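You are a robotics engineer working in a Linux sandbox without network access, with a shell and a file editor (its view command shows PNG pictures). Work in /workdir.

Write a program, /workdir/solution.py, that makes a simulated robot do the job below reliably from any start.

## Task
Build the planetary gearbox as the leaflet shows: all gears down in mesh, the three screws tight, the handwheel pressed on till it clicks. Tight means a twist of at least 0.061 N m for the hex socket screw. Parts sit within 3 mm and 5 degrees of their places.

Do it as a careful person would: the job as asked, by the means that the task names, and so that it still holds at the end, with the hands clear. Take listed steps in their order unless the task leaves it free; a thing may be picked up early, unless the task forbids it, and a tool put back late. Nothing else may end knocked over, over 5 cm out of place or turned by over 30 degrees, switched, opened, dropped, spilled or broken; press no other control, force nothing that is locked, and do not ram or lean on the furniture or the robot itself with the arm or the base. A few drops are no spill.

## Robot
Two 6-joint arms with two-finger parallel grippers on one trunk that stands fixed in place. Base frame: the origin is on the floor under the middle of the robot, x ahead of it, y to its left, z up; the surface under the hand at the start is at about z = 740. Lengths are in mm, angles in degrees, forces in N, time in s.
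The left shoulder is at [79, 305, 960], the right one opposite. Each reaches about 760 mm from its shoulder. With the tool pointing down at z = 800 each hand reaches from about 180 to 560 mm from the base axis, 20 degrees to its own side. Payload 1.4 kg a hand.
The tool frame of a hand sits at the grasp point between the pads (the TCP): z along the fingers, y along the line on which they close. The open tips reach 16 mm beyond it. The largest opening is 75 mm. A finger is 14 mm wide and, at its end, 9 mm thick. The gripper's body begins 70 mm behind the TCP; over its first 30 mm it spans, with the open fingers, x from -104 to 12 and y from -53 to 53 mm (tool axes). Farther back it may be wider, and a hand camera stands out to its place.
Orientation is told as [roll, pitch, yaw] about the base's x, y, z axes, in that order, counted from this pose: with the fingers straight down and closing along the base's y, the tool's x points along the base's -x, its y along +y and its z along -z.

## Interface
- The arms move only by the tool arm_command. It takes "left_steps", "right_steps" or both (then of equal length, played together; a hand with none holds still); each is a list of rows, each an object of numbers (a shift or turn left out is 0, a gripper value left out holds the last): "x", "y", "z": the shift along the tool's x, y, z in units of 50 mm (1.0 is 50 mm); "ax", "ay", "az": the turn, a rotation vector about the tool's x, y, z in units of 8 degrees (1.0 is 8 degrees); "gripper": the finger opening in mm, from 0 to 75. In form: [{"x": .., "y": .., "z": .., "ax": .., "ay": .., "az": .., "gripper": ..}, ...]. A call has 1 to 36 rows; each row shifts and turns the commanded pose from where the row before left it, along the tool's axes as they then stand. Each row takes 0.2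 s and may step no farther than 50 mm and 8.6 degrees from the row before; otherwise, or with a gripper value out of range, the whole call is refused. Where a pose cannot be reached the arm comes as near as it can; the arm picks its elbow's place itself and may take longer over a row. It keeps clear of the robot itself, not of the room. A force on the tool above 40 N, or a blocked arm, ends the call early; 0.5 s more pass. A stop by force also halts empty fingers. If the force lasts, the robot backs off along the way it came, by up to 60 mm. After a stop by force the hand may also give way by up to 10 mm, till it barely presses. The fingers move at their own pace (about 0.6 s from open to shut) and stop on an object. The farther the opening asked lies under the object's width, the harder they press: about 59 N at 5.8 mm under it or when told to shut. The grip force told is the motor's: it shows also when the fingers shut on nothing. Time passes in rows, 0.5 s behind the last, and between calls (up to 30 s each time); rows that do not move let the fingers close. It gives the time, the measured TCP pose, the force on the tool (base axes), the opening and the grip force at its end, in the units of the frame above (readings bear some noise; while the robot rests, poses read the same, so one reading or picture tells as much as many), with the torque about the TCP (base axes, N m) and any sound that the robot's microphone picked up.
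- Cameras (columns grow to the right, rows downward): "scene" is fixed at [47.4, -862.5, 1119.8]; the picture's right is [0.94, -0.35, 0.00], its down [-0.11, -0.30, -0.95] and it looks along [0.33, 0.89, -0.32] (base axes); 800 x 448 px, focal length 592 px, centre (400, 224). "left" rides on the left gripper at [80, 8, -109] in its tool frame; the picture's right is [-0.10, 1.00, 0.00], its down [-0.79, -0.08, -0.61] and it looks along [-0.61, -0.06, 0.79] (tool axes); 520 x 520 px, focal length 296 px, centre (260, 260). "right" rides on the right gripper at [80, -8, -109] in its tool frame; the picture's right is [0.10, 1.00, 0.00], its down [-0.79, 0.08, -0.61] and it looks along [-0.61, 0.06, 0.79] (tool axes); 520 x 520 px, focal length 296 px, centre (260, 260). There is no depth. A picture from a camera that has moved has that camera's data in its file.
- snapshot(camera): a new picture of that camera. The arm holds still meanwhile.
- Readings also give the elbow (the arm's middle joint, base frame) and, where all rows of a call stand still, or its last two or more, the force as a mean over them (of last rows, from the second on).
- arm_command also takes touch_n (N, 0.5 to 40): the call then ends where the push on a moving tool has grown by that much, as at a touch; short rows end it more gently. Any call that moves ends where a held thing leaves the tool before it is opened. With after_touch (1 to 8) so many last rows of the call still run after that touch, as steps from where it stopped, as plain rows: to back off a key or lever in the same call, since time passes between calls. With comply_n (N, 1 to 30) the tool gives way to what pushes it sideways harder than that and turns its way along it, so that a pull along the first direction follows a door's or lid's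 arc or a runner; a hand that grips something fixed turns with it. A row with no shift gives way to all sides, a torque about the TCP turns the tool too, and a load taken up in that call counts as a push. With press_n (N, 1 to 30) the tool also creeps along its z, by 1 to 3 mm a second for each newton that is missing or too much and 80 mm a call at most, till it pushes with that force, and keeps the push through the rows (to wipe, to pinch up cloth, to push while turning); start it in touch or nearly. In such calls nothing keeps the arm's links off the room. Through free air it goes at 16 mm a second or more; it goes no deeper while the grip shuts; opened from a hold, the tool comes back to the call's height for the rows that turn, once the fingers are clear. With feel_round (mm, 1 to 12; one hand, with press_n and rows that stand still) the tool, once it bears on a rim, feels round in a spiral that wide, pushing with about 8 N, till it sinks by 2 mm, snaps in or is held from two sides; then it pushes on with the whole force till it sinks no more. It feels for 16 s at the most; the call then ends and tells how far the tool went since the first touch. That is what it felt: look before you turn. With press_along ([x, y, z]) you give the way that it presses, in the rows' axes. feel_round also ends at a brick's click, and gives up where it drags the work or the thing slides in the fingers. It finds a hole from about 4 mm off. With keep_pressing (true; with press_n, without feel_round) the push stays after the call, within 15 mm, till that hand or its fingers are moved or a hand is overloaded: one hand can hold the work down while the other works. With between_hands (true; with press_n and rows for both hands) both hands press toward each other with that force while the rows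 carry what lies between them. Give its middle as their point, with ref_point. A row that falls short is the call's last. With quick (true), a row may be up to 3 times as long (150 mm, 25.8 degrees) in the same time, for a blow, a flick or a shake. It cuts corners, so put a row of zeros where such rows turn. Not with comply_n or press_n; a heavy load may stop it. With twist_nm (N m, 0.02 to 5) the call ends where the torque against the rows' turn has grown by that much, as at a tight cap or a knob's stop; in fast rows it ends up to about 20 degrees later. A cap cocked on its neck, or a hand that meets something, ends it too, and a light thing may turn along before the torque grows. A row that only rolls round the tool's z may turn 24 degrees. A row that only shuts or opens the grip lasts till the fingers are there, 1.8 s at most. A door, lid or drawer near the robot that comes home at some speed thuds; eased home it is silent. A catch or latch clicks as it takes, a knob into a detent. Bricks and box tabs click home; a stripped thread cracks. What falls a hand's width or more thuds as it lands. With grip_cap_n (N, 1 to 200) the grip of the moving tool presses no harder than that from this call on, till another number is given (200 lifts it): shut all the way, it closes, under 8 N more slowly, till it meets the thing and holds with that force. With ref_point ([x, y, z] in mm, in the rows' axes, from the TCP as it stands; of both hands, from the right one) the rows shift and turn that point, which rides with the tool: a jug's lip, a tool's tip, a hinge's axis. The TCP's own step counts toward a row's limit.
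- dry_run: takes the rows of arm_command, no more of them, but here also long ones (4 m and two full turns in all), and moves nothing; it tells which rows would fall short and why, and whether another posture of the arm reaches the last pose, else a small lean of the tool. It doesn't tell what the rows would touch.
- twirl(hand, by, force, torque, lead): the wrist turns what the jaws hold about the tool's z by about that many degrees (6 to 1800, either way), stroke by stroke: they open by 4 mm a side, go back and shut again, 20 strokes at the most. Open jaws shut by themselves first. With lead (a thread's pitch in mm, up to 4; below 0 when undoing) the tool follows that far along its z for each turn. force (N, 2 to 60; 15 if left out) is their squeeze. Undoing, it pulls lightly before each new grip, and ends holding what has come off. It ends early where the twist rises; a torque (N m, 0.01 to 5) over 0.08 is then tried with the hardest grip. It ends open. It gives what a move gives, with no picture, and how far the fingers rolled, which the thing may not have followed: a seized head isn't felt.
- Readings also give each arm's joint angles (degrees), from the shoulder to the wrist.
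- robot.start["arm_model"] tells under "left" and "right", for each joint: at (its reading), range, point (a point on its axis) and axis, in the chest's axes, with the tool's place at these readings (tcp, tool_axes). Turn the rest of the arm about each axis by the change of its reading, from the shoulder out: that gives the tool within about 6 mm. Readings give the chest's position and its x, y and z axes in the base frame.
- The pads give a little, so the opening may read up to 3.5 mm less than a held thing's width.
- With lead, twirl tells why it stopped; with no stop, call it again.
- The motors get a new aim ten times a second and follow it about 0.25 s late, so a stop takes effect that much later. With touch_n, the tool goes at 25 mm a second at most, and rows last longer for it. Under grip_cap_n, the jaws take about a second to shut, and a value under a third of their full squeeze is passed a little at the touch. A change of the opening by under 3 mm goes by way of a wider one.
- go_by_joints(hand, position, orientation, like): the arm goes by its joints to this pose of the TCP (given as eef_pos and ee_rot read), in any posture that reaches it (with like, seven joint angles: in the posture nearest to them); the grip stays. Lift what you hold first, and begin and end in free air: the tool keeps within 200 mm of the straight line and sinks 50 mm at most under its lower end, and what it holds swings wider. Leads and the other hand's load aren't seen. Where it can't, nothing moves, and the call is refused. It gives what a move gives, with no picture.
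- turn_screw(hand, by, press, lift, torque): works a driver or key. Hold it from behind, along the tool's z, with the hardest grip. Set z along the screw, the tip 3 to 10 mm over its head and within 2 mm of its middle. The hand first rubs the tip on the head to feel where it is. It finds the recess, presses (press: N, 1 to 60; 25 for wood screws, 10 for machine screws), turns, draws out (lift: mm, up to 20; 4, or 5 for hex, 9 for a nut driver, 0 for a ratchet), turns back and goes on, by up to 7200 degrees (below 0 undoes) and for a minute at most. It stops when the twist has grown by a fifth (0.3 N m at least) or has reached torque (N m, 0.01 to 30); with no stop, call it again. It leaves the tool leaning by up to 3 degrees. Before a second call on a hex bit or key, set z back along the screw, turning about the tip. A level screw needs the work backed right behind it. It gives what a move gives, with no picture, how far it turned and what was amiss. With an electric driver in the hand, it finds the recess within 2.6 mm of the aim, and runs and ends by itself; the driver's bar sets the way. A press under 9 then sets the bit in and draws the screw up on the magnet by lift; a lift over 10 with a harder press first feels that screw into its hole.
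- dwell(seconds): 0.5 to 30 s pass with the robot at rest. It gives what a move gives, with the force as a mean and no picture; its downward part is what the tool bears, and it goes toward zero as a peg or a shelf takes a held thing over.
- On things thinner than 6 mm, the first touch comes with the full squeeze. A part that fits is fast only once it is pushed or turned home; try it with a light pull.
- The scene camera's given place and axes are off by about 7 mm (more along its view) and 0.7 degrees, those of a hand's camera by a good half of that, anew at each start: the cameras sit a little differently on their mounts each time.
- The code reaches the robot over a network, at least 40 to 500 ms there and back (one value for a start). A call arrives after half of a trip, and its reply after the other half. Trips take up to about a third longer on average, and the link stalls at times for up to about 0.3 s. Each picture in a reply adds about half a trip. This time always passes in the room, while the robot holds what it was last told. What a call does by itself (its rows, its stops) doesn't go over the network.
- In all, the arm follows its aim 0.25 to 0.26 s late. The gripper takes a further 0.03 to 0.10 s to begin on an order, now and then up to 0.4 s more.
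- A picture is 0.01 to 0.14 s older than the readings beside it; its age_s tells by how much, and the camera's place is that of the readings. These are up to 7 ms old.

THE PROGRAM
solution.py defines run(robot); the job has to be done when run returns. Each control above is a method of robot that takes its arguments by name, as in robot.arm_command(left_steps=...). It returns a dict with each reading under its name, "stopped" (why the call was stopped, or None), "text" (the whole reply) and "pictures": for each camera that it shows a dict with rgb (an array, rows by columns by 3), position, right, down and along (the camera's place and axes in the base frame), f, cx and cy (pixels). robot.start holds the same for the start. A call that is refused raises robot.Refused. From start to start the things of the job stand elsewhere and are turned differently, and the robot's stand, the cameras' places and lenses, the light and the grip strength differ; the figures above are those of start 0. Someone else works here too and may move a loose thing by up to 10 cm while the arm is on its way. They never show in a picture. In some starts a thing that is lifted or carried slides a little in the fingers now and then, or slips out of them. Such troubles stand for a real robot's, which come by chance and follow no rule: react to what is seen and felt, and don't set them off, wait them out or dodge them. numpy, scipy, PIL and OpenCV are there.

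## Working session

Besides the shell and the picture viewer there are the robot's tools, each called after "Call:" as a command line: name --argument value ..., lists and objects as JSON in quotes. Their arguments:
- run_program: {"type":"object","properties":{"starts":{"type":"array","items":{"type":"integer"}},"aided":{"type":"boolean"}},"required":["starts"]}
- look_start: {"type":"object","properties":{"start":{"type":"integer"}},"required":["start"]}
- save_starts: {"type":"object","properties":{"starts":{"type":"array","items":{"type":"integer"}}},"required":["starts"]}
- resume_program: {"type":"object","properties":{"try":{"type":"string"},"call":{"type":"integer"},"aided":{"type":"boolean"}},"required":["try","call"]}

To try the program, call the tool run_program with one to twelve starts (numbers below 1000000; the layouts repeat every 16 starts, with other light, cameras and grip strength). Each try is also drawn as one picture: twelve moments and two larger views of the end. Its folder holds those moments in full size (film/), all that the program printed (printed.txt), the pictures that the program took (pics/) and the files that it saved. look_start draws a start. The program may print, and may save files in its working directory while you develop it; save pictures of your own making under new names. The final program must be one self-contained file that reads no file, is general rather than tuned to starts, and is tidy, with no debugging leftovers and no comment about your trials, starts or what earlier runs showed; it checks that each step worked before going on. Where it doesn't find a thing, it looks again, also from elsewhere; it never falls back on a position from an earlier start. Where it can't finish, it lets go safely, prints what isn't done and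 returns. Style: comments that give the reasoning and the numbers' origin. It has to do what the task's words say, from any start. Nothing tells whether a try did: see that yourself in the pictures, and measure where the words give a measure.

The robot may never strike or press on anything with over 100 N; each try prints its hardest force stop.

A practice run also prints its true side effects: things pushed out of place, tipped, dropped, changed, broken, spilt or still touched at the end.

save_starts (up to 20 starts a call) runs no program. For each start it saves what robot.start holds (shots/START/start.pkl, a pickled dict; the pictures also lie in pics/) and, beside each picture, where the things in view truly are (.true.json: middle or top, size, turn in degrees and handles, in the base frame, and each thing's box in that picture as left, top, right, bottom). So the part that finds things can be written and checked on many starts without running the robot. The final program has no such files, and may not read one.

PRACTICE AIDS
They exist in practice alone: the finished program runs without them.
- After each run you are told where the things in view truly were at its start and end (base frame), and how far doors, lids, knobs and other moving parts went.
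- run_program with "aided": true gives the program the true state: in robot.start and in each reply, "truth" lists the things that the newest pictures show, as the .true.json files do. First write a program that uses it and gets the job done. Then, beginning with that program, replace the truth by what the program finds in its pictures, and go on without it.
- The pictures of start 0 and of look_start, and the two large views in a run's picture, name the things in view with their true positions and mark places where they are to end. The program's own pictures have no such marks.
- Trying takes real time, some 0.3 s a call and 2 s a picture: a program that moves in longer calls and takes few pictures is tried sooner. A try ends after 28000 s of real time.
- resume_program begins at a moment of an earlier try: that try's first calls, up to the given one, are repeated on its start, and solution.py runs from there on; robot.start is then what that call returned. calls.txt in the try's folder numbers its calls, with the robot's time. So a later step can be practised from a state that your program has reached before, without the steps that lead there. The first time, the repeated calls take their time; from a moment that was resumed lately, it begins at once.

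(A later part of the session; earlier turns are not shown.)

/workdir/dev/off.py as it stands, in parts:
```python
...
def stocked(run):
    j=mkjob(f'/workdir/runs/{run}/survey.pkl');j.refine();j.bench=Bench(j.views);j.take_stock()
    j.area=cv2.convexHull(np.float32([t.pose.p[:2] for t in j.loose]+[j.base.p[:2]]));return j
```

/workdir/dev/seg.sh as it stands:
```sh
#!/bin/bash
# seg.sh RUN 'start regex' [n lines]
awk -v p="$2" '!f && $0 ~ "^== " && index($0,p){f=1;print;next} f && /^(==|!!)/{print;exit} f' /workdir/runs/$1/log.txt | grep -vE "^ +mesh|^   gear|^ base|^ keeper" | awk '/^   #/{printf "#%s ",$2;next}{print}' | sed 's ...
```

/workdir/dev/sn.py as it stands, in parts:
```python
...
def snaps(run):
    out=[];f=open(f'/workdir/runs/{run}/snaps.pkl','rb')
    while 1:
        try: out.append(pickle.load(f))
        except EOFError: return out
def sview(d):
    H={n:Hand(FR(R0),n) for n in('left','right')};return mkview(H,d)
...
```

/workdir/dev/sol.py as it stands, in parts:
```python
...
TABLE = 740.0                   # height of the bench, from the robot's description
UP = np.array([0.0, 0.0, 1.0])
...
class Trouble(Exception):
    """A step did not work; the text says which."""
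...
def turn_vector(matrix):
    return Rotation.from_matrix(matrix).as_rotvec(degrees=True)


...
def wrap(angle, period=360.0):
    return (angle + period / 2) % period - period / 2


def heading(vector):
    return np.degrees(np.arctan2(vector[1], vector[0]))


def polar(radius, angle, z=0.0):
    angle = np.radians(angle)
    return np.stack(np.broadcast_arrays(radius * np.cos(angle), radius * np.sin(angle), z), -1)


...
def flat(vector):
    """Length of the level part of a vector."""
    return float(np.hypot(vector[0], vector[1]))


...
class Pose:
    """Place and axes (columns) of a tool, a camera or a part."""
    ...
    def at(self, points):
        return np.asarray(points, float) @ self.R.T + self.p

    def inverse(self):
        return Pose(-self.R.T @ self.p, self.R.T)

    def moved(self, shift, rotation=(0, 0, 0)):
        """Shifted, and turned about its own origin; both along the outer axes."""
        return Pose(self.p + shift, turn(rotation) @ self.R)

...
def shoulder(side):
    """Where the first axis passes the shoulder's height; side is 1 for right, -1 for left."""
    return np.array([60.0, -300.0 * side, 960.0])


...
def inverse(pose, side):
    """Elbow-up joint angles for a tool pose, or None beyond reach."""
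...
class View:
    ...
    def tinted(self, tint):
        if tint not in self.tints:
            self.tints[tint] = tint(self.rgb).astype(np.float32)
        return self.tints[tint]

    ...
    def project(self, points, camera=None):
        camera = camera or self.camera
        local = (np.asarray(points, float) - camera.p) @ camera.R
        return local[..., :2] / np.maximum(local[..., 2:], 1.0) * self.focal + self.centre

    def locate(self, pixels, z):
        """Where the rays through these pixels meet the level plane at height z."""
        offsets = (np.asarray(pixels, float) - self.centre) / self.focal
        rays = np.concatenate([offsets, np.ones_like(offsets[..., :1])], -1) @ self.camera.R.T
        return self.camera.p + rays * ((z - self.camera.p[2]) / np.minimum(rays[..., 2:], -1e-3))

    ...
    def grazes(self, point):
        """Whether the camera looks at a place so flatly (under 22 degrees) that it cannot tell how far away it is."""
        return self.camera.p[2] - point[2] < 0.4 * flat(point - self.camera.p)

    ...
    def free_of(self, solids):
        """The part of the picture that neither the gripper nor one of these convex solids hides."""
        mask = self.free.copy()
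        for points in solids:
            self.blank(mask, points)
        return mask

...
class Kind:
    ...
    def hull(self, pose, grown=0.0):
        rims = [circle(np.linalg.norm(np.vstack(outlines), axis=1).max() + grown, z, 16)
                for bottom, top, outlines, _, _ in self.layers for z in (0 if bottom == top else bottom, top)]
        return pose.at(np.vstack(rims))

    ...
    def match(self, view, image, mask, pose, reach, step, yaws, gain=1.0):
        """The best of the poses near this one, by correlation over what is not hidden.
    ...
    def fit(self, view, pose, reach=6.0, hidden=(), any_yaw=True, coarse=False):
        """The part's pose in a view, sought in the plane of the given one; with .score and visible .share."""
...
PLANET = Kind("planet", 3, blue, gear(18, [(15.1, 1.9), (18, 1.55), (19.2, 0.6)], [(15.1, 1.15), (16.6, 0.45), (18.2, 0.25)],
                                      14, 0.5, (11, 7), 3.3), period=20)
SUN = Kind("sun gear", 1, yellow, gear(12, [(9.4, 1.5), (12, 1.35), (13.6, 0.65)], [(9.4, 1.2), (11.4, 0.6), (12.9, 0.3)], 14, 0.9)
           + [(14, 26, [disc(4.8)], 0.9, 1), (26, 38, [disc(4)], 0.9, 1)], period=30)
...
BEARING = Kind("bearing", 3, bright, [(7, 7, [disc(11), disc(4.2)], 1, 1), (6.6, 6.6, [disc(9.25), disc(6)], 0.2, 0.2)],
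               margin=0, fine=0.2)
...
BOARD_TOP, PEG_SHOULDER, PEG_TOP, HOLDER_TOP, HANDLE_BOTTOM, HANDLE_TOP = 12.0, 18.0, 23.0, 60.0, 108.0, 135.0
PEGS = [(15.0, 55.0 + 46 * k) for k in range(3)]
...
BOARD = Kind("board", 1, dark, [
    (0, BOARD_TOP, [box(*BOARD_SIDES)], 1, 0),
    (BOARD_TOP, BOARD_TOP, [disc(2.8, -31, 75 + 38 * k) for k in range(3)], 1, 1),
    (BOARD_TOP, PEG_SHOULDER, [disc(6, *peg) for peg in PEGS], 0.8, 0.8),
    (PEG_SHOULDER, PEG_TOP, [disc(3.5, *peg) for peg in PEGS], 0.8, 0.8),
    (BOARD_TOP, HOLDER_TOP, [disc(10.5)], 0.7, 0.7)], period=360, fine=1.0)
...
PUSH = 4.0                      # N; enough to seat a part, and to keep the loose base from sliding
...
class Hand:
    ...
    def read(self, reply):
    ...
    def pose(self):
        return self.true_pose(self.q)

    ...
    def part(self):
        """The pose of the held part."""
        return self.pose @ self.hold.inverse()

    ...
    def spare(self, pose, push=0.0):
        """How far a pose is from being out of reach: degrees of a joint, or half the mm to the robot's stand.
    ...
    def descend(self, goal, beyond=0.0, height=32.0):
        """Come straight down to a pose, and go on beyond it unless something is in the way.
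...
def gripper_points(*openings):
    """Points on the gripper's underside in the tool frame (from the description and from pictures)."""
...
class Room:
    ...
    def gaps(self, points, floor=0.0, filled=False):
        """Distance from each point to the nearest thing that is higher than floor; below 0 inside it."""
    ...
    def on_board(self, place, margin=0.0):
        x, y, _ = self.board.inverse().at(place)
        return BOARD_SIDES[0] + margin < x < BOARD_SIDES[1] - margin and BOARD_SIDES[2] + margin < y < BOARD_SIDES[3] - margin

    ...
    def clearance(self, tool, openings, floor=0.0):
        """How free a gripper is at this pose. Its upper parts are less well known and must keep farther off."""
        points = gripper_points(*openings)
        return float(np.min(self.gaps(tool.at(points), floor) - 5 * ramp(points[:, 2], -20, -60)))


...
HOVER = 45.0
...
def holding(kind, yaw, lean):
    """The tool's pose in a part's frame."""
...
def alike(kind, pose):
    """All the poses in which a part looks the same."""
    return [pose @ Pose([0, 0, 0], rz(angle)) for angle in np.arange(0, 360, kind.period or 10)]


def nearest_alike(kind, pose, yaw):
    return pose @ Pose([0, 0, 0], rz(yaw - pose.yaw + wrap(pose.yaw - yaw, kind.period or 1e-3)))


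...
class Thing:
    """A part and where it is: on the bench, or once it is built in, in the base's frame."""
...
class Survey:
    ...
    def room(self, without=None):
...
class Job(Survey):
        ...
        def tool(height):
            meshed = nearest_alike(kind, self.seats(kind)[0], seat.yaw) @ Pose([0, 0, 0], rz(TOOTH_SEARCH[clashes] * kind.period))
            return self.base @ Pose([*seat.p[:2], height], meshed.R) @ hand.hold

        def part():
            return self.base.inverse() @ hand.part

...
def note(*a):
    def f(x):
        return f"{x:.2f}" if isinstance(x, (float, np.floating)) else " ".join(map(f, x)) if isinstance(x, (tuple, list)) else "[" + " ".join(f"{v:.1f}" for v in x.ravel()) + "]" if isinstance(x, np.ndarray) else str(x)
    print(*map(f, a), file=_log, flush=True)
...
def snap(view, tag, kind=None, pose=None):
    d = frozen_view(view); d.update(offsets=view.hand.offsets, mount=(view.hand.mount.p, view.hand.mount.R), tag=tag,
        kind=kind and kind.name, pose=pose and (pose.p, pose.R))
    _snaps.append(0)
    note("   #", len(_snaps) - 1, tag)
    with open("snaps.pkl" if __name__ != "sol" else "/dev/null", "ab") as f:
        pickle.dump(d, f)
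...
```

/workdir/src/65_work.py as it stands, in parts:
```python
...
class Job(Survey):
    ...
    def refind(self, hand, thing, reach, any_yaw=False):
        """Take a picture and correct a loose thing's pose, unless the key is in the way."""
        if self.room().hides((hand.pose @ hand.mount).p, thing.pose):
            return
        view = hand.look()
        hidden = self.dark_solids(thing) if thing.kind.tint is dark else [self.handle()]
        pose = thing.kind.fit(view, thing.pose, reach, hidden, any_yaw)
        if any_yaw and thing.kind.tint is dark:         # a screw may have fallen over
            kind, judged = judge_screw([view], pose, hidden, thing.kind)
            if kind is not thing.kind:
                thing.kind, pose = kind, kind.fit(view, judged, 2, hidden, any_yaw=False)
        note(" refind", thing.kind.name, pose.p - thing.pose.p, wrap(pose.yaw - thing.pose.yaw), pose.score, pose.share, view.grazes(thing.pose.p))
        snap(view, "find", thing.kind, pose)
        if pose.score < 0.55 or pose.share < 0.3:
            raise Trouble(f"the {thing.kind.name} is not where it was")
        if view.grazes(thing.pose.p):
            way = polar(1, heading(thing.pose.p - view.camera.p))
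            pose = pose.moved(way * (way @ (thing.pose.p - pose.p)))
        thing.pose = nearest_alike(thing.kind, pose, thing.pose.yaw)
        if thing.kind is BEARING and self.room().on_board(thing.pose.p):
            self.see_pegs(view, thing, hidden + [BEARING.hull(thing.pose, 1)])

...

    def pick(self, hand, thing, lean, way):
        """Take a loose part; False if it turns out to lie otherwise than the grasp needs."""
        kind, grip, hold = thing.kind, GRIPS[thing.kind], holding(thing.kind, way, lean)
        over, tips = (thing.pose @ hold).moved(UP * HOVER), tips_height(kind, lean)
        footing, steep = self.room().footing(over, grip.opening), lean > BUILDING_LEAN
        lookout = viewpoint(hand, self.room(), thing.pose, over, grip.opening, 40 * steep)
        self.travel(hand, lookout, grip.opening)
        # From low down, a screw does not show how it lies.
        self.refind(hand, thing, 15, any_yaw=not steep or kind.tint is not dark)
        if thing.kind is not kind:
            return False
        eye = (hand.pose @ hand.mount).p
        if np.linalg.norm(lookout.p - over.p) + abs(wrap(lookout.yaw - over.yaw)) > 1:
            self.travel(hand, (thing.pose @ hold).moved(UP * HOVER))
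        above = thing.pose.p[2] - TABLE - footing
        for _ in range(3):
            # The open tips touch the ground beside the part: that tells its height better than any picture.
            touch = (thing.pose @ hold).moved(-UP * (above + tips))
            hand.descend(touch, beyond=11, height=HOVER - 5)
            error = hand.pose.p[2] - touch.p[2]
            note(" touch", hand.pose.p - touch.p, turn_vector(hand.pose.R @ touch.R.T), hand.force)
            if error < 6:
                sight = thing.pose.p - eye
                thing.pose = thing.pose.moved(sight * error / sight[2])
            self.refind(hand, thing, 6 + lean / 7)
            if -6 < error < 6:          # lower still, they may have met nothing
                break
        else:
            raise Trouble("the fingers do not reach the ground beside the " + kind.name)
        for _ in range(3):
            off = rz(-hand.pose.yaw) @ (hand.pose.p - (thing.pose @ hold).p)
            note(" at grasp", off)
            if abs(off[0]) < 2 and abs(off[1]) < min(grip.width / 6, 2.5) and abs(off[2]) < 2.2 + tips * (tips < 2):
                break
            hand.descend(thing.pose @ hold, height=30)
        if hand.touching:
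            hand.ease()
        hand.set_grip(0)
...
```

```bash
cd /workdir; python3 - <<'E'
p='src/65_work.py';s=open(p).read()
old=s[s.index("        note(\" refind\", thing.kind.name"):s.index("    def pick(self")]
new='''        if thing.kind is BEARING and self.room().on_board(pose.p):
            pose, thing.askew = self.among_pegs(view, pose, hidden)
        note(" refind", thing.kind.name, pose.p - thing.pose.p, wrap(pose.yaw - thing.pose.yaw), pose.score, pose.share, view.grazes(thing.pose.p))
        snap(view, "find", thing.kind, pose)
        found = pose.score > 0.55 and pose.share > 0.3
        if view.grazes(thing.pose.p):           # it only tells how far aside the thing lies
            aside = polar(1, heading(thing.pose.p - view.camera.p) + 90)
            thing.pose = thing.pose.moved(found * aside * (aside @ (pose.p - thing.pose.p)))
        elif found:
            thing.pose = nearest_alike(thing.kind, pose, thing.pose.yaw)
        else:
            raise Trouble(f"the {thing.kind.name} is not where it was")

    def among_pegs(self, view, pose, hidden):
        """A bearing on the board lies flat, sits on a peg or leans on one. Tells its pose, and whether it leans."""
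        mask = view.free_of(hidden + [BEARING.hull(pose, 1)]).astype(np.float32)
        board = BOARD.match(view, view.tinted(dark), mask, self.board, 5, 1.0, [-1, 0, 1])
        if board.score > 0.45:
            self.board = board
        peg = min(self.board.at([[*peg, 0] for peg in PEGS]), key=lambda peg: flat(peg - pose.p))
        top = view.locate(view.project(pose.at([0, 0, BEARING.height])), TABLE + PEG_SHOULDER + BEARING.height)
        note(" pegs", flat(pose.p - peg), flat(top - peg), board.score)
        if flat(top - peg) < 6:
            if pose.p[2] < TABLE + BOARD_TOP + 3:
                pose.p = top - UP * BEARING.height
        elif flat(pose.p - peg) < 20:
            # With one edge on the peg's shoulder it leans by 20 degrees, which lifts its middle by 3.5 mm.
            leaning = BEARING.fit(view, pose.moved(UP * 3.5, polar(20, heading(peg - pose.p) - 90)), 5, hidden)
            note(" leaning", leaning.score, pose.score)
            if leaning.score > pose.score:
                leaning.p, leaning.R = np.append(leaning.at([0, 0, BEARING.middle])[:2], pose.p[2]), pose.R
                return leaning, True
        return pose, False

'''
s=s.replace(old,new)
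s=s.replace('''        if thing.kind is BEARING and self.room().on_board(pose.p):
            pose, thing.askew = self.among_pegs(view, pose, hidden)
''','''        if thing.kind is BEARING and self.room().on_board(pose.p) and not view.grazes(pose.p):
            pose, thing.askew = self.among_pegs(view, pose, hidden)
''')
old=s[s.index("        for _ in range(3):\n            # The open tips"):s.index("        else:\n            raise Trouble(\"the fingers do not reach")]
new='''        # An arm sags as it reaches across, and it is stiffer the nearer it works to its shoulder.
        sag = max(0.02 * hand.side * (over.p[1] - self.base.p[1]), 0)
        beyond = 5 + flat(over.p - shoulder(hand.side)) / 80
        for doubt in (6, 9, 12):
            # The open tips touch the ground beside the part: that tells its height better than any picture.
            touch = (thing.pose @ hold).moved(-UP * (above + tips))
            hand.descend(touch, beyond, height=HOVER - 5)
            error = hand.pose.p[2] - touch.p[2]
            note(" touch", hand.pose.p - touch.p, turn_vector(hand.pose.R @ touch.R.T), hand.force, beyond, sag)
            if error < sag + doubt:             # higher up, they have met something else
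                sight = thing.pose.p - eye
                thing.pose = thing.pose.moved(sight * error / sight[2])
            self.refind(hand, thing, 6 + lean / 7)
            if 4.5 - beyond < error < sag + doubt:      # lower down, they may have met nothing
                break
'''
s=s.replace(old,new)
open(p,'w').write(s)
E
grep -nE "^(==|!!)|SLID" runs/028_start134/log.txt | cut -c1-150 | tail -32; grep -n "line 242\|stopped" runs/028_start132/calls.txt | head
```

```text
41:== bearing [416.9 -198.1 752.0] direct right 0 0.01 0.00 0.01 0.01 t 99.90
65:== bearing [404.0 -240.2 752.0] direct right 0 0.00 0.00 0.00 0.00 t 165.80
95:== bearing [395.1 -292.0 752.0] direct right -7 1.63 1.97 3.60 1.00 t 207.80
116:== sun gear [529.0 -130.1 740.0] direct right 0 0.44 1.79 2.23 0.28 t 247.60
142:== planet [398.8 -98.1 740.0] direct right 0 0.00 0.01 0.01 0.00 t 295.10
174:== planet [370.6 234.8 740.0] direct left 14 0.00 0.20 2.48 0.00 t 340.80
211:== planet [527.6 216.6 740.0] relay left 0 0.06 3.94 7.49 0.06 t 391.10
227:== planet [325.0 -31.0 740.0] direct right -7 0.00 3.94 3.94 0.00 t 431.30
271:== ring gear [286.4 79.9 740.0] direct right 0 0.00 0.34 0.35 0.00 t 483.30
310:== keeper [471.2 9.9 740.0] direct right 0 0.50 0.56 1.06 0.36 t 529.30
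333:== screw [385.9 9.1 740.0] direct right 0 0.00 0.36 0.36 0.00 t 573.00
366:== lying screw [422.0 30.5 740.0] direct left 45 0.15 4.34 4.89 0.14 t 621.10
378:!! trouble the hand does not reach the seat of the screw
404:== lying screw [283.3 -1.2 740.0] direct left 45 0.10 4.32 4.76 0.05 t 732.50
432:== screw [536.8 -240.4 740.0] direct right 0 0.26 0.38 0.64 0.26 t 816.40
467:== tighten right 0 147 t 876.40
598:== tighten right 0 175 t 1203.30
639:!! trouble the fingers did not get hold of a screw's head
657:== tighten right 0 175 t 1299.20
698:!! trouble the fingers did not get hold of a screw's head
716:== tighten right 0 175 t 1455.10
761:!! trouble the fingers did not get hold of a screw's head
779:== tighten right 0 175 t 1619.40
824:!! trouble the fingers did not get hold of a screw's head
842:== tighten right 0 175 t 1784.30
887:!! trouble the fingers did not get hold of a screw's head
```

```bash
cd /workdir; dev/seg.sh 028_start134 'lying screw [422' 30; dev/seg.sh 028_start134 'lying screw [283' 40; dev/seg.sh 028_start134 'screw [536' 40; sed -n 598,639p runs/028_start134/log.txt | grep -vE "^ base|^ keeper" | cut -c1-140 | head -30
```

```text
== lying screw [422.0 30.5 740.0] direct left 45 0.15 4.34 4.89 0.14 t 621.10
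 refind lying screw [1.5 2.3 0] 1.50 0.94 1.00 False
#66  touch [-0.6 -2.0 -4.7] [0.1 -0.1 -0.1] [-1.2 2.2 6.5]
 refind lying screw [-0.5 7.5 0] -2.38 0.90 1.00 True
#67  at grasp [3.6 0.2 -0.5]
 at grasp [0.5 2.8 0.2]
 at grasp [-0.5 -0.5 0.6]
 shut 6.70 51.90 [-1.0 -1.8 0.8]
#68  held [-2.0 -0.6 25.5] [7.9 -2.5 0] -3.73 0.70 0.55 6.70
!! trouble the hand does not reach the seat of the screw
== lying screw [283.3 -1.2 740.0] direct left 45 0.10 4.32 4.76 0.05 t 732.50
 refind lying screw [-0.1 -0.4 0] 0.53 0.92 1.00 False
#71  touch [-1.7 0.6 -2.7] [-0.1 0.5 -0.1] [-1.4 7.2 14.1]
 refind lying screw [0.4 7.4 0] -2.15 0.91 1.00 True
#72  at grasp [3.6 1.3 -0.5]
 at grasp [0.2 0.2 0.4]
 shut 6.90 52.30 [-0.5 -1.9 0.1]
#73  held [5.1 0.6 18.5] [-2.9 -1.4 0] 0.30 0.78 0.59 6.90
#74  held [-4.6 0.1 23.8] [0.9 -1.9 0] 0.00 0.65 0.56 6.90
#75  held [-4.4 0.7 23.9] [-0.2 0.6 0] 0.00 0.95 0.56 6.90
 @ trial [0 0.7 45.6 0.3 0.3 -0.1] [0.4 0.9 0.2 -0.2 0 0]
 @ in [-0.9 0.7 33.3 0.3 0 -0.5] [-2.4 1.6 2.4] as [0 0 0] 0 0 0.40
 @ on [-3.5 1.2 31.1 0.4 0.7 -1.3] [-1.7 3.5 8.7]
 @ on [-5.0 1.1 30.8 0.6 1.5 -2.4] [1.5 2.9 8.5]
 @ rocked [-5.7 1.1 30.9 1.6 2.8 -4.7] [-0.6 3.5 8.5]
#76  built screw [0.5 -0.6 0] 0.00 0.73 1.00
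== screw [536.8 -240.4 740.0] direct right 0 0.26 0.38 0.64 0.26 t 816.40
== screw [536.8 -240.4 740.0] direct right 0 0.26 0.38 0.64 0.26 t 816.40
   judged screw [537.3 -242.6 740.0] 0.00 0.93 0.77 2.23 0.83 1
 refind screw [0.5 -2.2 0] 0.00 0.97 1.00 False
#77  touch [1.0 0.4 1.6] [0.3 -0.2 -0.5] [0.8 0.4 6.8]
 refind screw [-0.2 1.1 0] 0.00 0.89 1.00 False
#78  at grasp [-0.3 1.3 -10.3]
 at grasp [-0.4 0.7 3.0]
 at grasp [-0.4 0.8 1.0]
 shut 6.70 52.10 [-0.9 -0.5 -0.4]
#79  held [0.3 -0.7 26.7] [0.7 -1.2 0] 0.00 0.99 0.50 6.70
#80  held [1.2 -0.2 26.7] [-0.9 0.6 0] 0.00 0.99 0.43 5.90
#81  held [1.1 -0.2 26.7] [0 0 0] 0.00 0.96 0.43 5.90
 @ trial [0.5 0 43.6 0 -0.2 -0.3] [0.4 0.5 0.4 -0.4 0 0]
 @ in [-0.1 0.1 35.8 0.2 -0.3 -0.2] [-0.2 -0.6 8.1] as [0 0 0] 0 0 0.40
 @ on [-0.4 0 35.7 0.3 -0.2 -0.2] [1.5 -0.1 11.9]
 @ lower [0.7 0.1 34.0 0.3 -0.2 -0.2]
#82  @ down [1.0 -0.2 34.0 0.1 -0.2 -0.1] [1.5 -0.1 11.9]
 @ in [-1.8 -0.3 28.2 0.4 0 -0.1] [0 -0.1 0.3] as [-0.5 0.1 0] -0.40 0 -0.30
 @ on [-2.0 -0.3 27.7 0.4 0 -0.1] [1.7 -0.9 11.7]
#83  built screw [-0.9 -0.7 0] 0.00 0.96 1.00
== tighten right 0 147 t 876.40
== tighten right 0 175 t 1203.30
   # 112 head
  felt [0.4 -0.7 -7.8] 0.41 85.87 [0.3 0.2 1.7] t 1212.90
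   # 113 head
  felt [-0.6 0.9 -0.5] 0.22 86.10 [-0.8 -0.9 6.8] t 1219.00
   # 114 head
  regrip [0.5 -0.6 2.8] 0.28 86.10 [-0.7 -1.1 6.0] t 1225.90
   # 115 head
  regrip [-1.7 1.0 4.9] 2.77 86.03 [-0.1 -1.1 9.8] t 1231.70
   # 116 head
  regrip [-1.0 0.9 5.0] 2.46 85.99 [-0.3 0.5 10.1] t 1237.20
   # 117 head
  regrip [0.1 0.3 2.7] 0.40 86.00 [1.0 -0.6 7.3] t 1241.60
   # 118 head
  regrip [-1.0 1.2 5.1] 2.79 85.98 [-0.4 0.5 8.9] t 1247.60
   # 119 head
  regrip [-1.0 0.3 2.7] 0.37 86.03 [-0.7 0.4 8.7] t 1252.00
   # 120 head
  regrip [-0.4 1.4 5.1] 3.09 85.93 [-0.5 -1.2 11.1] t 1257.80
   # 121 head
  regrip [-0.5 2.4 4.9] 2.70 85.89 [-1.7 -1.5 12.4] t 1262.20
!! trouble the fingers did not get hold of a screw's head
```

```bash
cd /workdir/dev; python3 sn.py 028_start134 120 310 4 66 67 68 72 73 74 75 76
```

```text
(no output)
```

View /workdir/view/a.png

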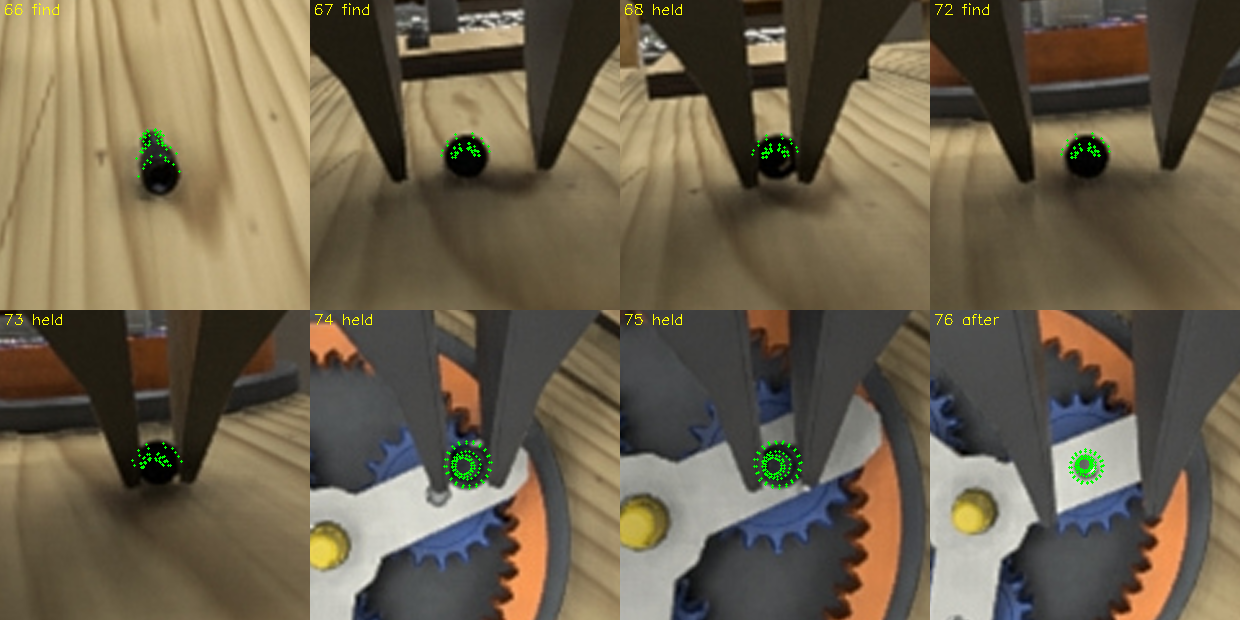

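```bash
cd /workdir; grep -nE "^(==|!!)" runs/028_start136/log.txt | cut -c1-120 | tail -17; n=$(grep -n "^!! trouble the planet did not" runs/028_start136/log.txt | head -1 | cut -d: -f1); m=$(head -$n runs/028_start136/log.txt | grep -n "^== planet" | tail -1 | cut -d: -f1); sed -n "$m,${n}p" runs/028_start136/log.txt | grep -vE "^ +mesh|^   gear|^ base|^ keeper|@ on|@ rocked" | awk '/^   #/{printf "#%s ",$2;next}{print}' | sed 's/ aside/ as/; s/-0\.0\b/0/g; s/\b0\.0\b/0/g' | cut -c1-125
```

```text
123:== bearing [368.1 -254.7 752.0] direct right -7 0.17 1.75 1.92 0.09 t 296.10
138:== bearing [326.0 -149.6 740.0] direct right -7 0.00 1.75 1.75 0.00 t 324.00
160:== sun gear [432.0 -320.0 740.0] direct right 0 0.00 2.05 2.05 0.00 t 355.90
185:== planet [309.3 167.2 740.0] direct right -7 0.55 0.49 1.05 0.00 t 395.80
216:== planet [473.7 101.9 740.0] relay left 0 0.06 3.12 12.22 0.06 t 438.90
230:== planet [340.5 -45.8 740.0] direct right -7 0.00 3.12 3.12 0.00 t 477.40
266:== planet [274.1 256.0 740.0] relay left -7 0.07 7.27 inf 0.15 t 521.30
279:== planet [341.3 -46.1 740.0] direct right -7 0.00 7.27 7.27 0.00 t 555.30
451:!! trouble the planet did not go down
477:== planet [337.3 -150.8 740.0] direct right -7 0.00 4.44 4.45 0.00 t 800.50
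649:!! trouble the planet did not go down
675:== planet [336.4 -151.6 740.0] direct right -7 0.00 6.60 6.61 0.00 t 1070.40
847:!! trouble the planet did not go down
873:== planet [338.7 -149.3 740.0] direct right -7 0.00 4.45 4.45 0.00 t 1338.30
1045:!! trouble the planet did not go down
1071:== planet [338.1 -150.9 740.0] direct right -7 0.00 4.35 4.35 0.00 t 1607.90
1243:!! trouble the planet did not go down
== planet [341.3 -46.1 740.0] direct right -7 0.00 7.27 7.27 0.00 t 555.30
 refind planet [1.6 -2.7 0] -0.22 0.97 1.00 False
#49  touch [0.4 0.7 2.8] [0.2 -0.1 0.1] [-2.1 -1.9 6.8]
 refind planet [0.2 0.3 0] 0.09 0.96 1.00 False
#50  at grasp [-1.5 -0.2 -1.5]
 shut 37.50 50.70 [-1.5 0.6 0.4]
#51  held [0.1 -0.1 17.7] [0.8 0.6 0] 0.04 0.95 0.95 37.50
#52  held [0.6 -0.6 17.8] [-0.4 -0.5 0] -0.10 0.83 0.95 37.50
#53  held [0.1 0 17.7] [0.5 0.5 0] 0.33 0.93 0.95 37.50
 @ trial [-0.2 0 31.7 1.6 0.1 -0.3] [0.3 0.5 0.5 -0.5 0 0]
 @ in [-0.6 0.5 16.0 -0.9 0 0.2] [0 -0.4 6.0] as [0 0 0] 0 0 0.40
#54  held [-0.1 -0.1 17.7] [0.1 0 0] -0.07 0.96 0.95 37.50
 @ down [-1.8 -0.1 15.2 -2.1 -0.2 -1.1] [0.1 -1.2 14.9]
 @ in [-1.7 -0.2 20.3 -3.3 -1.0 -0.4] [-0.5 -1.0 12.6] as [0.7 0.1 0] -0.40 0 -0.30
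#55  held [-0.1 0 17.7] [0.1 0.1 0] 0.02 0.89 0.95 37.50
 @ down [-2.4 -1.1 20.1 -3.2 -1.6 -0.9] [1.7 0.6 9.2]
 @ in [0.7 -0.9 20.2 -1.6 -0.6 -0.1] [-1.7 -1.3 14.3] as [1.7 0.4 0] 0 -0.40 -1.00
#56  held [-0.1 0 17.7] [-0.1 0 0] 0.09 0.89 0.95 37.50
 @ down [-0.8 -1.7 20.2 -1.6 -0.8 -0.6] [1.6 0 9.0]
 @ in [0.5 0 20.0 -1.9 -0.8 -0.3] [-0.5 -1.2 12.7] as [2.5 1.0 0] -0.80 0 -1.50
#57  held [0.1 0 17.7] [-0.2 0 0] 0.09 0.88 0.95 37.50
 @ down [0 -0.4 20.0 -1.9 -0.7 -0.9] [1.9 -2.0 9.9]
 @ in [0.6 0.7 20.0 -1.1 -1.2 -0.2] [0.2 -1.0 11.6] as [3.2 1.0 0] 0.70 0 -1.50
#58  held [-0.1 0.1 17.7] [0.2 0.1 0] -0.26 0.87 0.95 37.50
 @ down [-0.5 -0.1 19.4 -1.2 -1.7 -0.5] [2.1 -0.4 8.5]
 @ in [0.7 0.7 19.6 -2.7 -1.2 -0.2] [0.2 -1.3 10.2] as [4.1 0.9 0] 0 0.70 -1.50
#59  held [-0.1 0.1 17.7] [-0.1 0 0] 0.05 0.87 0.95 37.50
 @ down [-1.9 -0.8 19.1 -2.9 -1.4 -0.7] [1.2 -0.9 8.1]
 @ in [0.6 0 19.5 -4.4 -1.8 -0.2] [-0.3 -0.8 10.9] as [5.0 1.4 0] -1.40 0 -1.50
#60  held [0 0.1 17.7] [0 0 0] -0.01 0.87 0.95 37.50
 @ down [-1.6 -1.5 19.1 -4.3 -2.5 -0.8] [1.1 0.2 9.5]
 @ in [1.3 -0.5 19.5 -6.4 -1.5 -0.1] [-1.7 -1.4 9.8] as [5.9 2.0 0] 0 -0.80 -1.50
#61  held [-0.4 0.1 17.6] [0.3 0 0] -0.21 0.87 0.95 37.50
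 @ down [-1.9 -2.5 18.7 -6.9 -2.0 -0.6] [1.1 0 8.9]
 @ in [1.2 0 19.4 -7.5 -2.1 -0.6] [-1.2 -0.4 10.4] as [6.8 2.5 0] 1.40 0 -1.50
#62  held [-0.3 0 17.6] [-0.1 0 0] 0.08 0.88 0.95 37.50
 @ down [-1.2 -1.3 19.3 -7.5 -3.0 -1.2] [0.9 -2.1 8.2]
 @ in [2.0 0.3 19.6 -8.1 -1.8 -0.6] [-0.1 -0.8 10.3] as [7.7 3.0 0] -2.10 0 -1.50
#63  held [-0.2 0 17.6] [-0.1 0 0] 0.02 0.87 0.95 37.50
 @ down [-1.4 -1.0 19.1 -8.2 -2.5 -0.9] [1.7 -1.1 8.3]
 @ in [-0.1 0.2 20.9 -9.7 -2.9 -0.6] [-1.0 -0.4 8.9] as [8.5 3.5 0] 0 0 -1.50
#64  held [-0.6 0.3 17.6] [0.4 0.2 0] -0.23 0.83 0.95 37.50
 @ down [-6.0 -1.5 17.3 -9.9 -4.4 -1.0] [0.4 1.5 7.6]
!! trouble the planet did not go down
```

```bash
cd /workdir; grep -n "def where" -A8 dev/dbg.py; for n in 477 675 873 1071; do sed -n "$n,+45p" runs/028_start136/log.txt | grep -E "@ (trial|in|on|rocked|down)|^ base" | sed 's/ aside/ as/; s/-0\.0\b/0/g; s/\b0\.0\b/0/g' | cut -c1-105 | head -12; echo; done; cd dev; python3 sn.py 028_start136 260 400 3 53 54 55
```

```text
56:def where(job, hand, seat):
57-    p = job.base.inverse() @ hand.part
58-    return np.array([*(rz(job.base.yaw - hand.pose.yaw - 180) @ (p.p - seat.p))[:2], p.p[2], wrap(p.yaw - seat.yaw), *p.R[:2, 2] * 57.3])
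 base [-2.0 3.3 1.7] 0.00 [0.1 -0.3] 91 0
 base [-0.5 -0.1 0] -0.00 [0.1 -0.3] 73 0
 @ trial [-0.1 -0.9 30.9 0.9 0.2 -0.3] [0.3 0.5 0.2 -0.3 0 0]
 @ in [-1.1 0.2 15.5 1.2 -0.2 0] [-0.3 0.1 8.6] as [0 0 0] 0 0 0.40
 @ on [-0.9 -0.1 15.2 1.1 0 -0.1] [-0.8 -0.5 11.6]
 @ rocked [-0.5 -0.7 14.6 0.3 0.1 -0.7] [-2.4 -1.6 17.3]
 base [0.3 -1.2 -0.3] -0.00 [0.1 -0.2] 67 0
 @ down [-1.7 -0.4 14.7 0.2 0 -0.7] [-2.4 -1.6 17.3]
 @ in [-2.0 0 20.1 0.7 -1.2 -0.3] [-0.1 -1.9 12.5] as [0.6 0.2 0] -0.40 0 -0.30
 @ on [-2.0 -0.4 19.9 0.8 -1.2 -0.4] [0 -1.3 12.1]
 @ rocked [-3.3 -0.9 16.0 0.4 -1.4 -0.6] [0.1 -0.4 10.2]

 base [-2.1 3.7 1.5] 0.00 [0 -0.2] 91 0
 base [-0.2 0 0.3] 0.05 [0.1 -0.4] 70 1
 @ trial [-0.8 -0.4 31.4 2.4 -0.1 -0.4] [0.3 0.5 0.4 -0.5 0 0]
 @ in [-0.4 1.0 15.6 0.7 -0.2 0.1] [-0.7 0.5 5.4] as [0 0 0] 0 0 0.40
 @ on [-0.4 0.5 15.2 0.7 -0.1 0.1] [-0.3 0.7 10.1]
 @ rocked [-1.3 -0.3 14.6 -0.2 -0.4 -0.9] [-0.4 -0.2 13.7]
 base [0.1 -0.3 -0.6] 0.27 [0.1 -0.3] 67 1
 @ down [-1.4 0 14.7 -0.5 -0.4 -0.8] [-0.4 -0.2 13.7]
 @ in [-0.7 1.1 15.7 0.6 -0.5 0.4] [0.5 0.2 4.5] as [0.5 0 0] -0.40 0 -0.30
 @ on [-0.6 1.1 15.3 0.6 -0.4 0.3] [-0.2 -0.1 10.5]
 @ rocked [-1.3 0.2 14.7 -0.3 -0.2 -0.3] [-0.6 0.1 15.2]

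 base [-2.1 3.9 1.5] 0.00 [0.1 -0.3] 92 0
 base [-0.1 -0.3 0.3] -0.00 [0.1 -0.3] 74 0
 @ trial [-0.2 -0.5 31.7 1.3 0.1 -0.2] [0.4 0.7 0.3 -0.4 0 0]
 @ in [-1.7 -0.3 15.6 1.5 -0.2 -0.4] [-0.7 -0.7 9.2] as [0 0 0] 0 0 0.40
 @ on [-1.3 -0.7 15.1 1.6 -0.1 -0.5] [-0.1 0.1 13.1]
 @ rocked [-1.1 -1.4 14.9 1.1 -0.1 -1.2] [-3.8 -2.3 20.9]
 base [-0.5 0.1 -0.7] -0.00 [0.1 -0.2] 65 0
 @ down [-0.7 -1.0 15.0 0.9 -0.2 -1.2] [-3.8 -2.3 20.9]
 @ in [-2.7 0 19.3 -0.5 -1.0 -0.4] [-0.9 -1.7 13.0] as [0.1 0.5 0] -0.40 0 -0.30
 @ on [-2.7 -0.4 15.8 -0.5 -1.0 -0.5] [1.2 0.3 7.7]
 @ rocked [-2.7 -0.9 15.9 -0.7 -1.1 -1.0] [-0.8 -2.7 14.6]

 base [-2.4 4.3 1.9] 0.00 [0.1 -0.3] 89 0
 base [0.1 -0.1 0.2] -0.00 [0.2 -0.3] 71 0
 @ trial [-0.5 -1.4 31.0 0.2 0.2 -0.1] [0.3 0.6 0.2 -0.3 0 0]
 @ in [-1.1 -0.3 15.3 1.3 -0.1 0] [-0.6 0.2 6.3] as [0 0 0] 0 0 0.40
 @ on [-0.7 -0.6 14.8 1.3 0 -0.1] [-0.6 -0.7 12.4]
 @ rocked [-0.5 -1.3 15.0 1.1 0 -0.6] [-1.5 -2.3 17.9]
 base [-0.1 -0.9 -0.4] 0.00 [0.1 -0.2] 66 0
 @ down [-1.1 -0.8 15.1 0.9 -0.2 -0.7] [-1.5 -2.3 17.9]
 @ in [-1.7 0.4 15.7 -0.1 -0.8 -0.1] [-1.0 -1.0 7.5] as [0.4 0.4 0] -0.40 0 -0.30
 @ on [-1.4 0.1 15.3 -0.2 -0.7 -0.1] [-2.2 -0.5 12.9]
 @ rocked [-1.5 -0.6 15.7 -0.5 -0.8 -0.6] [-1.8 -2.5 13.1]
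```

View /workdir/view/a.png

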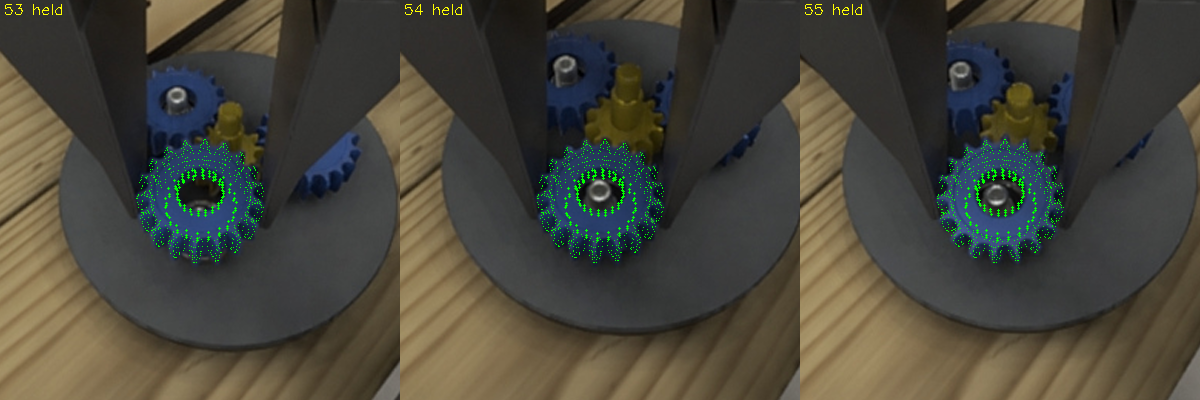

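```bash
cd /workdir; sed -n "160,266p" runs/028_start136/log.txt | grep -E "^==|@ (trial|in|on|rocked|down)|touch|shut|built" | sed 's/ aside/ as/; s/-0\.0\b/0/g; s/\b0\.0\b/0/g' | cut -c1-105; for n in 477 675 873 1071; do sed -n "$n,+172p" runs/028_start136/log.txt | grep -E "@ (in|down)" | awk '{gsub(/[\[\]]/,""); if($2=="in") printf "(%s %s %s",$3,$4,$5; else printf ">%s) ",$5}'; echo; done
```

```text
== sun gear [432.0 -320.0 740.0] direct right 0 0.00 2.05 2.05 0.00 t 355.90
 touch [0.9 -0.1 1.8] [0.1 0.1 -0.1] [-1.7 0 8.0]
 shut 8.40 50.80 [0.8 0.3 0.9]
 @ trial [-0.7 -0.4 24.7 -0.2 -0.1 -0.3] [0.4 0.5 0.4 -0.5 0 0]
 @ in [-0.3 0.9 16.3 -0.1 0 0.1] [-0.6 0 0.8] as [0 0 0] 0 0 0.40
 @ on [0.3 0.5 10.5 0.1 0.2 0.5] [-1.4 0.2 10.5]
 built sun gear [-0.8 -0.2 0] -0.04 0.94 1.00
== planet [309.3 167.2 740.0] direct right -7 0.55 0.49 1.05 0.00 t 395.80
 touch [1.2 0 5.4] [-0.2 -0.3 -0.1] [-1.9 -5.0 6.1]
 shut 37.50 51.10 [-0.3 0.2 -0.9]
 @ trial [-0.5 0.1 31.4 0.9 0.2 -0.2] [0.4 0.7 0.1 -0.2 0 0]
 @ in [0.7 0.6 11.8 0.1 0.3 -0.2] [0.2 -1.2 0.5] as [0 0 0] 0 0 0.40
 @ on [1.4 0.6 10.1 0.3 0.5 0] [-0.1 -0.8 8.7]
 built planet [0.1 0.3 0] -0.19 0.97 0.97
== planet [473.7 101.9 740.0] relay left 0 0.06 3.12 12.22 0.06 t 438.90
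 touch [0.2 -0.6 -5.1] [-0.2 -0.1 0] [0.8 -0.5 4.6]
 shut 37.70 50.90 [-1.3 0.2 -0.9]
== planet [340.5 -45.8 740.0] direct right -7 0.00 3.12 3.12 0.00 t 477.40
 touch [0.8 0.8 3.0] [-0.1 -0.1 0.4] [-0.7 -2.5 7.0]
 shut 37.60 50.80 [-1.5 0.5 0.2]
 @ trial [0.1 0.5 31.4 0.5 0.1 -0.5] [0.3 0.5 0.4 -0.4 0 0]
 @ in [0.2 0 13.7 -0.4 0.3 0] [0.6 -1.0 4.7] as [0 0 0] 0 0 0.40
 @ on [0.5 0.1 12.2 -0.5 0.4 0] [-1.1 -0.2 13.2]
 built planet [-0.6 0.1 0] 4.79 0.98 1.00
== planet [274.1 256.0 740.0] relay left -7 0.07 7.27 inf 0.15 t 521.30
(-1.1 0.2 15.5>14.7) (-2.0 -0.0 20.1>16.0) (0.4 0.2 20.0>20.1) (0.8 0.1 20.0>19.9) (0.4 0.9 19.7>19.7) (0.9 0.4 19.6>19.4) (0.7 1.7 19.2>17.3) (-2.4 -1.3 19.9>17.6) (-0.5 0.7 20.6>17.3) (-1.0 -0.2 20.2>17.8) (-1.1 0.3 20.4>18.2) 
(-0.4 1.0 15.6>14.7) (-0.7 1.1 15.7>14.7) (0.5 0.1 21.0>20.9) (0.7 0.4 20.6>20.7) (0.6 0.5 20.3>20.1) (0.8 2.1 20.3>19.9) (0.6 1.1 19.9>20.1) (0.9 -0.9 19.6>19.6) (1.0 0.9 19.7>19.5) (1.5 1.0 19.3>19.2) (1.0 1.0 19.4>19.1) 
(-1.7 -0.3 15.6>15.0) (-2.7 -0.0 19.3>15.9) (0.4 0.5 19.6>19.5) (0.5 0.4 19.8>19.8) (1.3 -0.2 19.3>19.3) (0.8 1.1 19.3>19.2) (1.4 -0.1 19.1>18.8) (1.7 -0.3 19.0>19.1) (1.6 -0.3 19.2>18.6) (3.3 -0.3 21.6>19.1) (1.9 -0.4 19.2>18.4) 
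(-1.1 -0.3 15.3>15.1) (-1.7 0.4 15.7>15.7) (-0.7 0.1 19.7>18.8) (0.4 0.5 19.0>19.0) (0.7 -0.0 19.4>19.0) (0.9 0.8 19.3>19.2) (-0.2 0.2 19.1>16.9) (-2.1 -1.4 19.5>17.1) (0.1 1.1 20.2>17.3) (0.4 0.5 20.9>18.0) (0.3 0.3 20.8>17.9) 
```

```bash
cd /workdir/dev; cat > t64.py <<'E'
from sn import *
run='028_start136';D=snaps(run);job=stocked(run)
job.loose=[t for t in job.loose if t.kind not in(BEARING,SUN,PLANET)]
d=D[54];v=sview(d);part=Pose(*d['pose']);print('R tool',v.tool.p,v.tool.yaw,'part',part.p,'base',job.base.p,job.base.yaw)
seats=[job.base@s for s in job.seats(PLANET)]
me=min(seats,key=lambda s:flat(s.p-part.p));job.base=job.base.moved((part.p-me.p)*[1,1,0])
for s in job.seats(PLANET):
    if flat((job.base@s).p-part.p)>10: job.built.append(Thing(PLANET,s))
job.built.append(Thing(SUN,job.seats(SUN)[0]))
room=job.room();pts=gripper_points(37.5)
for dz in(0,-4):
    g=room.gaps(v.tool.at(pts)+UP*dz,751);i=np.argsort(g)[:4];print('R',dz,g[i].round(1),pts[i].round().tolist(),job.base.inverse().at(v.tool.at(pts[i])).round().tolist())
hand=job.hands[0];seat=job.base@job.seats(PLANET)[0]
for lean in(0,7,-7,14,-14,21,-21):
    hold=holding(PLANET,0,lean);row=[]
    for pose in sorted(alike(PLANET,seat),key=lambda p:wrap((p@hold).yaw)):
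        t=pose@hold;sp=min(hand.spare(t,PUSH),hand.spare(t.moved(UP*55)))
        if sp>-12: row.append(f'{wrap(t.yaw):.0f}:{sp:.0f}/{room.clearance(t,(39,46),751):.1f}')
    print('R',lean,' '.join(row))
E
python3 t64.py | grep "^R"
```

```text
R tool [ 229.87 -215.36  772.25] 126.0592854135223 part [ 228.27 -213.66  754.72] base [ 243.02 -241.16  740.  ] 114.74576976089834
R 0 [3.4 3.7 4.5 5. ] [[-18.0, -26.0, 2.0], [-18.0, -19.0, 2.0], [-15.0, -19.0, 6.0], [-15.0, -26.0, 6.0]] [[6.0, 21.0, 28.0], [7.0, 14.0, 28.0], [10.0, 15.0, 25.0], [9.0, 22.0, 25.0]]
R -4 [1.8 1.8 1.9 2. ] [[-21.0, -26.0, -1.0], [-21.0, -26.0, -1.0], [-18.0, -26.0, 2.0], [-21.0, -19.0, -1.0]] [[2.0, 20.0, 31.0], [2.0, 20.0, 31.0], [6.0, 21.0, 28.0], [4.0, 14.0, 31.0]]
R 0 -165:2/-12.3 -145:2/-12.3 -125:-1/-4.7 -105:-3/2.1 -85:-8/9.3 95:-5/1.1 115:-4/6.6 135:1/1.1 155:3/-3.5 175:3/-7.6
R 7 -165:-2/-10.8 -145:-3/-12.2 -125:-5/-4.9 -105:-5/1.7 -85:-8/8.0 95:-5/2.5 115:-6/10.1 135:-4/2.5 155:-2/-4.1 175:-2/-7.0
R -7 -165:7/-12.2 -145:6/-10.8 -125:3/-4.9 -105:-1/2.6 -85:-8/9.6 95:-4/-0.4 115:-1/4.2 135:6/-0.4 155:7/-4.5 175:7/-7.6
R 14 -165:-8/-10.2 -145:-9/-12.2 -125:-10/-5.0 -105:-7/1.4 -85:-8/6.8 95:-5/4.4 115:-9/12.7 135:-10/4.4 155:-9/-4.1 175:-9/-5.3
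R -14 -165:10/-12.2 -145:9/-10.2 -125:7/-5.1 -105:1/2.7 -85:-8/9.4 95:-3/-2.1 115:3/2.1 135:10/-2.1 155:11/-4.5 175:10/-7.4
R 21 -105:-10/-0.9 -85:-7/5.7 95:-5/6.3 115:-12/14.2
R -21 -165:12/-12.1 -145:12/-9.3 -125:10/-5.3 -105:3/2.7 -85:-8/9.3 95:-1/-3.1 115:6/-0.2 135:14/-3.1 155:13/-5.8 175:12/-7.9
```

```bash
cd /workdir; sed -n "279,451p" runs/028_start136/log.txt | grep -E "^ base|cut|refused" | cut -c1-140 | head -16; head -3 runs/028_start136/calls.txt | cut -c1-200; awk '$0~/ (6[5-9][0-9]|70[0-9])\.[0-9]/' runs/028_start136/calls.txt | cut -c1-160 | sed -n 1,14p
```

```text
 base [1.5 1.4 -1.2] 0.00 [0.1 -0.3] 91 0
 base [-0.1 -0.5 0.1] -0.13 [0.2 -0.3] 75 1
 base [0.1 -1.0 -0.6] 0.00 [0.0 -0.3] 66 0
 base [-0.3 0.6 -0.1] -0.00 [0.1 -0.2] 65 0
 base [0.3 -0.3 0.1] 0.00 [0.1 -0.2] 65 0
 base [0.0 -0.0 -0.0] 0.00 [0.1 -0.3] 66 0
 base [-0.2 0.1 -0.3] -0.00 [0.0 -0.2] 69 0
 base [0.2 -0.1 0.0] -0.00 [0.1 -0.2] 66 0
 base [-0.4 0.4 -0.0] 0.00 [0.0 -0.2] 67 0
 base [0.1 -0.4 -0.1] -0.00 [0.1 -0.1] 66 0
 base [-0.0 0.6 -0.0] 0.00 [0.1 -0.1] 68 0
 base [0.1 -0.6 -0.1] 0.00 [0.1 -0.1] 69 0
 base [0.1 -0.8 0.1] -0.00 [0.2 -0.1] 66 0
1 2.9 s arm_command
2 4.5 s arm_command
3 4.6 s snapshot
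405 651.5 s arm_command
406 652.3 s go_by_joints
407 655.8 s arm_command
408 657.0 s arm_command
409 659.3 s arm_command
410 660.5 s arm_command
411 660.6 s snapshot
412 664.2 s arm_command
413 665.1 s go_by_joints
414 668.5 s arm_command
415 669.8 s arm_command
416 672.0 s arm_command
417 673.3 s arm_command
418 673.4 s snapshot
```

```bash
cd /workdir; for r in runs/02[5-8]_*; do awk -v r=${r##*start} '/^== /{k=($2=="planet")} /^== planet/{s=""} k&&/@ in/{gsub(/[\[\]]/,""); s=s sprintf("(%s,%s,%s",$3,$4,$5)} k&&/@ (on|rocked)/{gsub(/[\[\]]/,""); z=$5} k&&/@ down/{s=s ">" z ") "} k&&/built planet/{print r": " s ">" z ")"; s=""}' $r/log.txt; done | cut -c1-260
```

```text
103: (1.2,0.9,24.9>13.7)
103: (-1.9,0.7,13.1>9.9)
103: (-0.5,-0.4,21.3>14.1)
98: (0.7,-0.2,17.8>9.9)
98: (-0.3,0.1,23.2>9.4)
98: (0.6,-1.0,18.1>10.2)
99: (1.0,-0.3,18.2>17.2) (-1.3,0.2,14.2>11.3)
99: (-0.5,0.5,17.3>10.1)
99: (1.3,-0.2,18.6>16.8) (0.8,-0.6,20.1>18.5) (-1.3,-0.8,14.1>11.7)
114: (0.9,0.4,17.3>15.8) (-0.2,-0.7,14.2>10.9)
114: (-0.4,0.5,12.5>9.1)
114: (-0.8,-0.9,12.7>9.5)
118: (-1.4,-0.3,12.3>11.8)
118: (-0.2,-1.3,25.3>24.4) (-0.4,-0.8,25.8>24.8) (-0.8,0.1,26.0>24.9) (-0.6,-1.4,25.6>24.7) (0.3,0.3,26.1>25.3) (-0.6,-1.1,26.0>25.1) (-2.0,0.4,13.4>12.8)
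118: (-0.1,-0.8,17.9>16.1) (0.5,-0.7,19.1>10.8)
121: (0.1,0.6,18.3>9.9)
121: (-2.5,-0.3,14.0>10.9)
121: (-0.8,0.7,24.0>22.7) (-0.1,-0.5,25.0>24.2) (-0.3,0.1,24.9>12.7)
122: (0.9,-0.4,18.2>17.2) (1.1,-0.4,19.2>17.9) (-0.0,0.0,19.4>11.9)
122: (-0.5,-0.0,17.8>10.9)
122: (-0.8,-0.5,24.7>23.7) (1.3,0.2,25.8>25.3) (0.4,0.1,25.9>25.1) (1.5,-0.1,25.6>25.3) (0.6,-0.5,25.1>24.6) (1.5,-1.1,25.8>25.4) (-2.1,0.1,13.9>12.4)
132: (-1.7,0.5,13.5>8.0)
132: (-1.2,-2.7,16.0>13.6)
132: (0.1,0.5,18.2>11.7)
134: (-1.5,0.3,11.6>11.2)
134: (-0.6,-0.0,16.7>9.7)
134: (-1.7,-0.7,14.0>13.2)
136: (0.7,0.6,11.8>10.1)
136: (0.2,-0.0,13.7>12.2)
```

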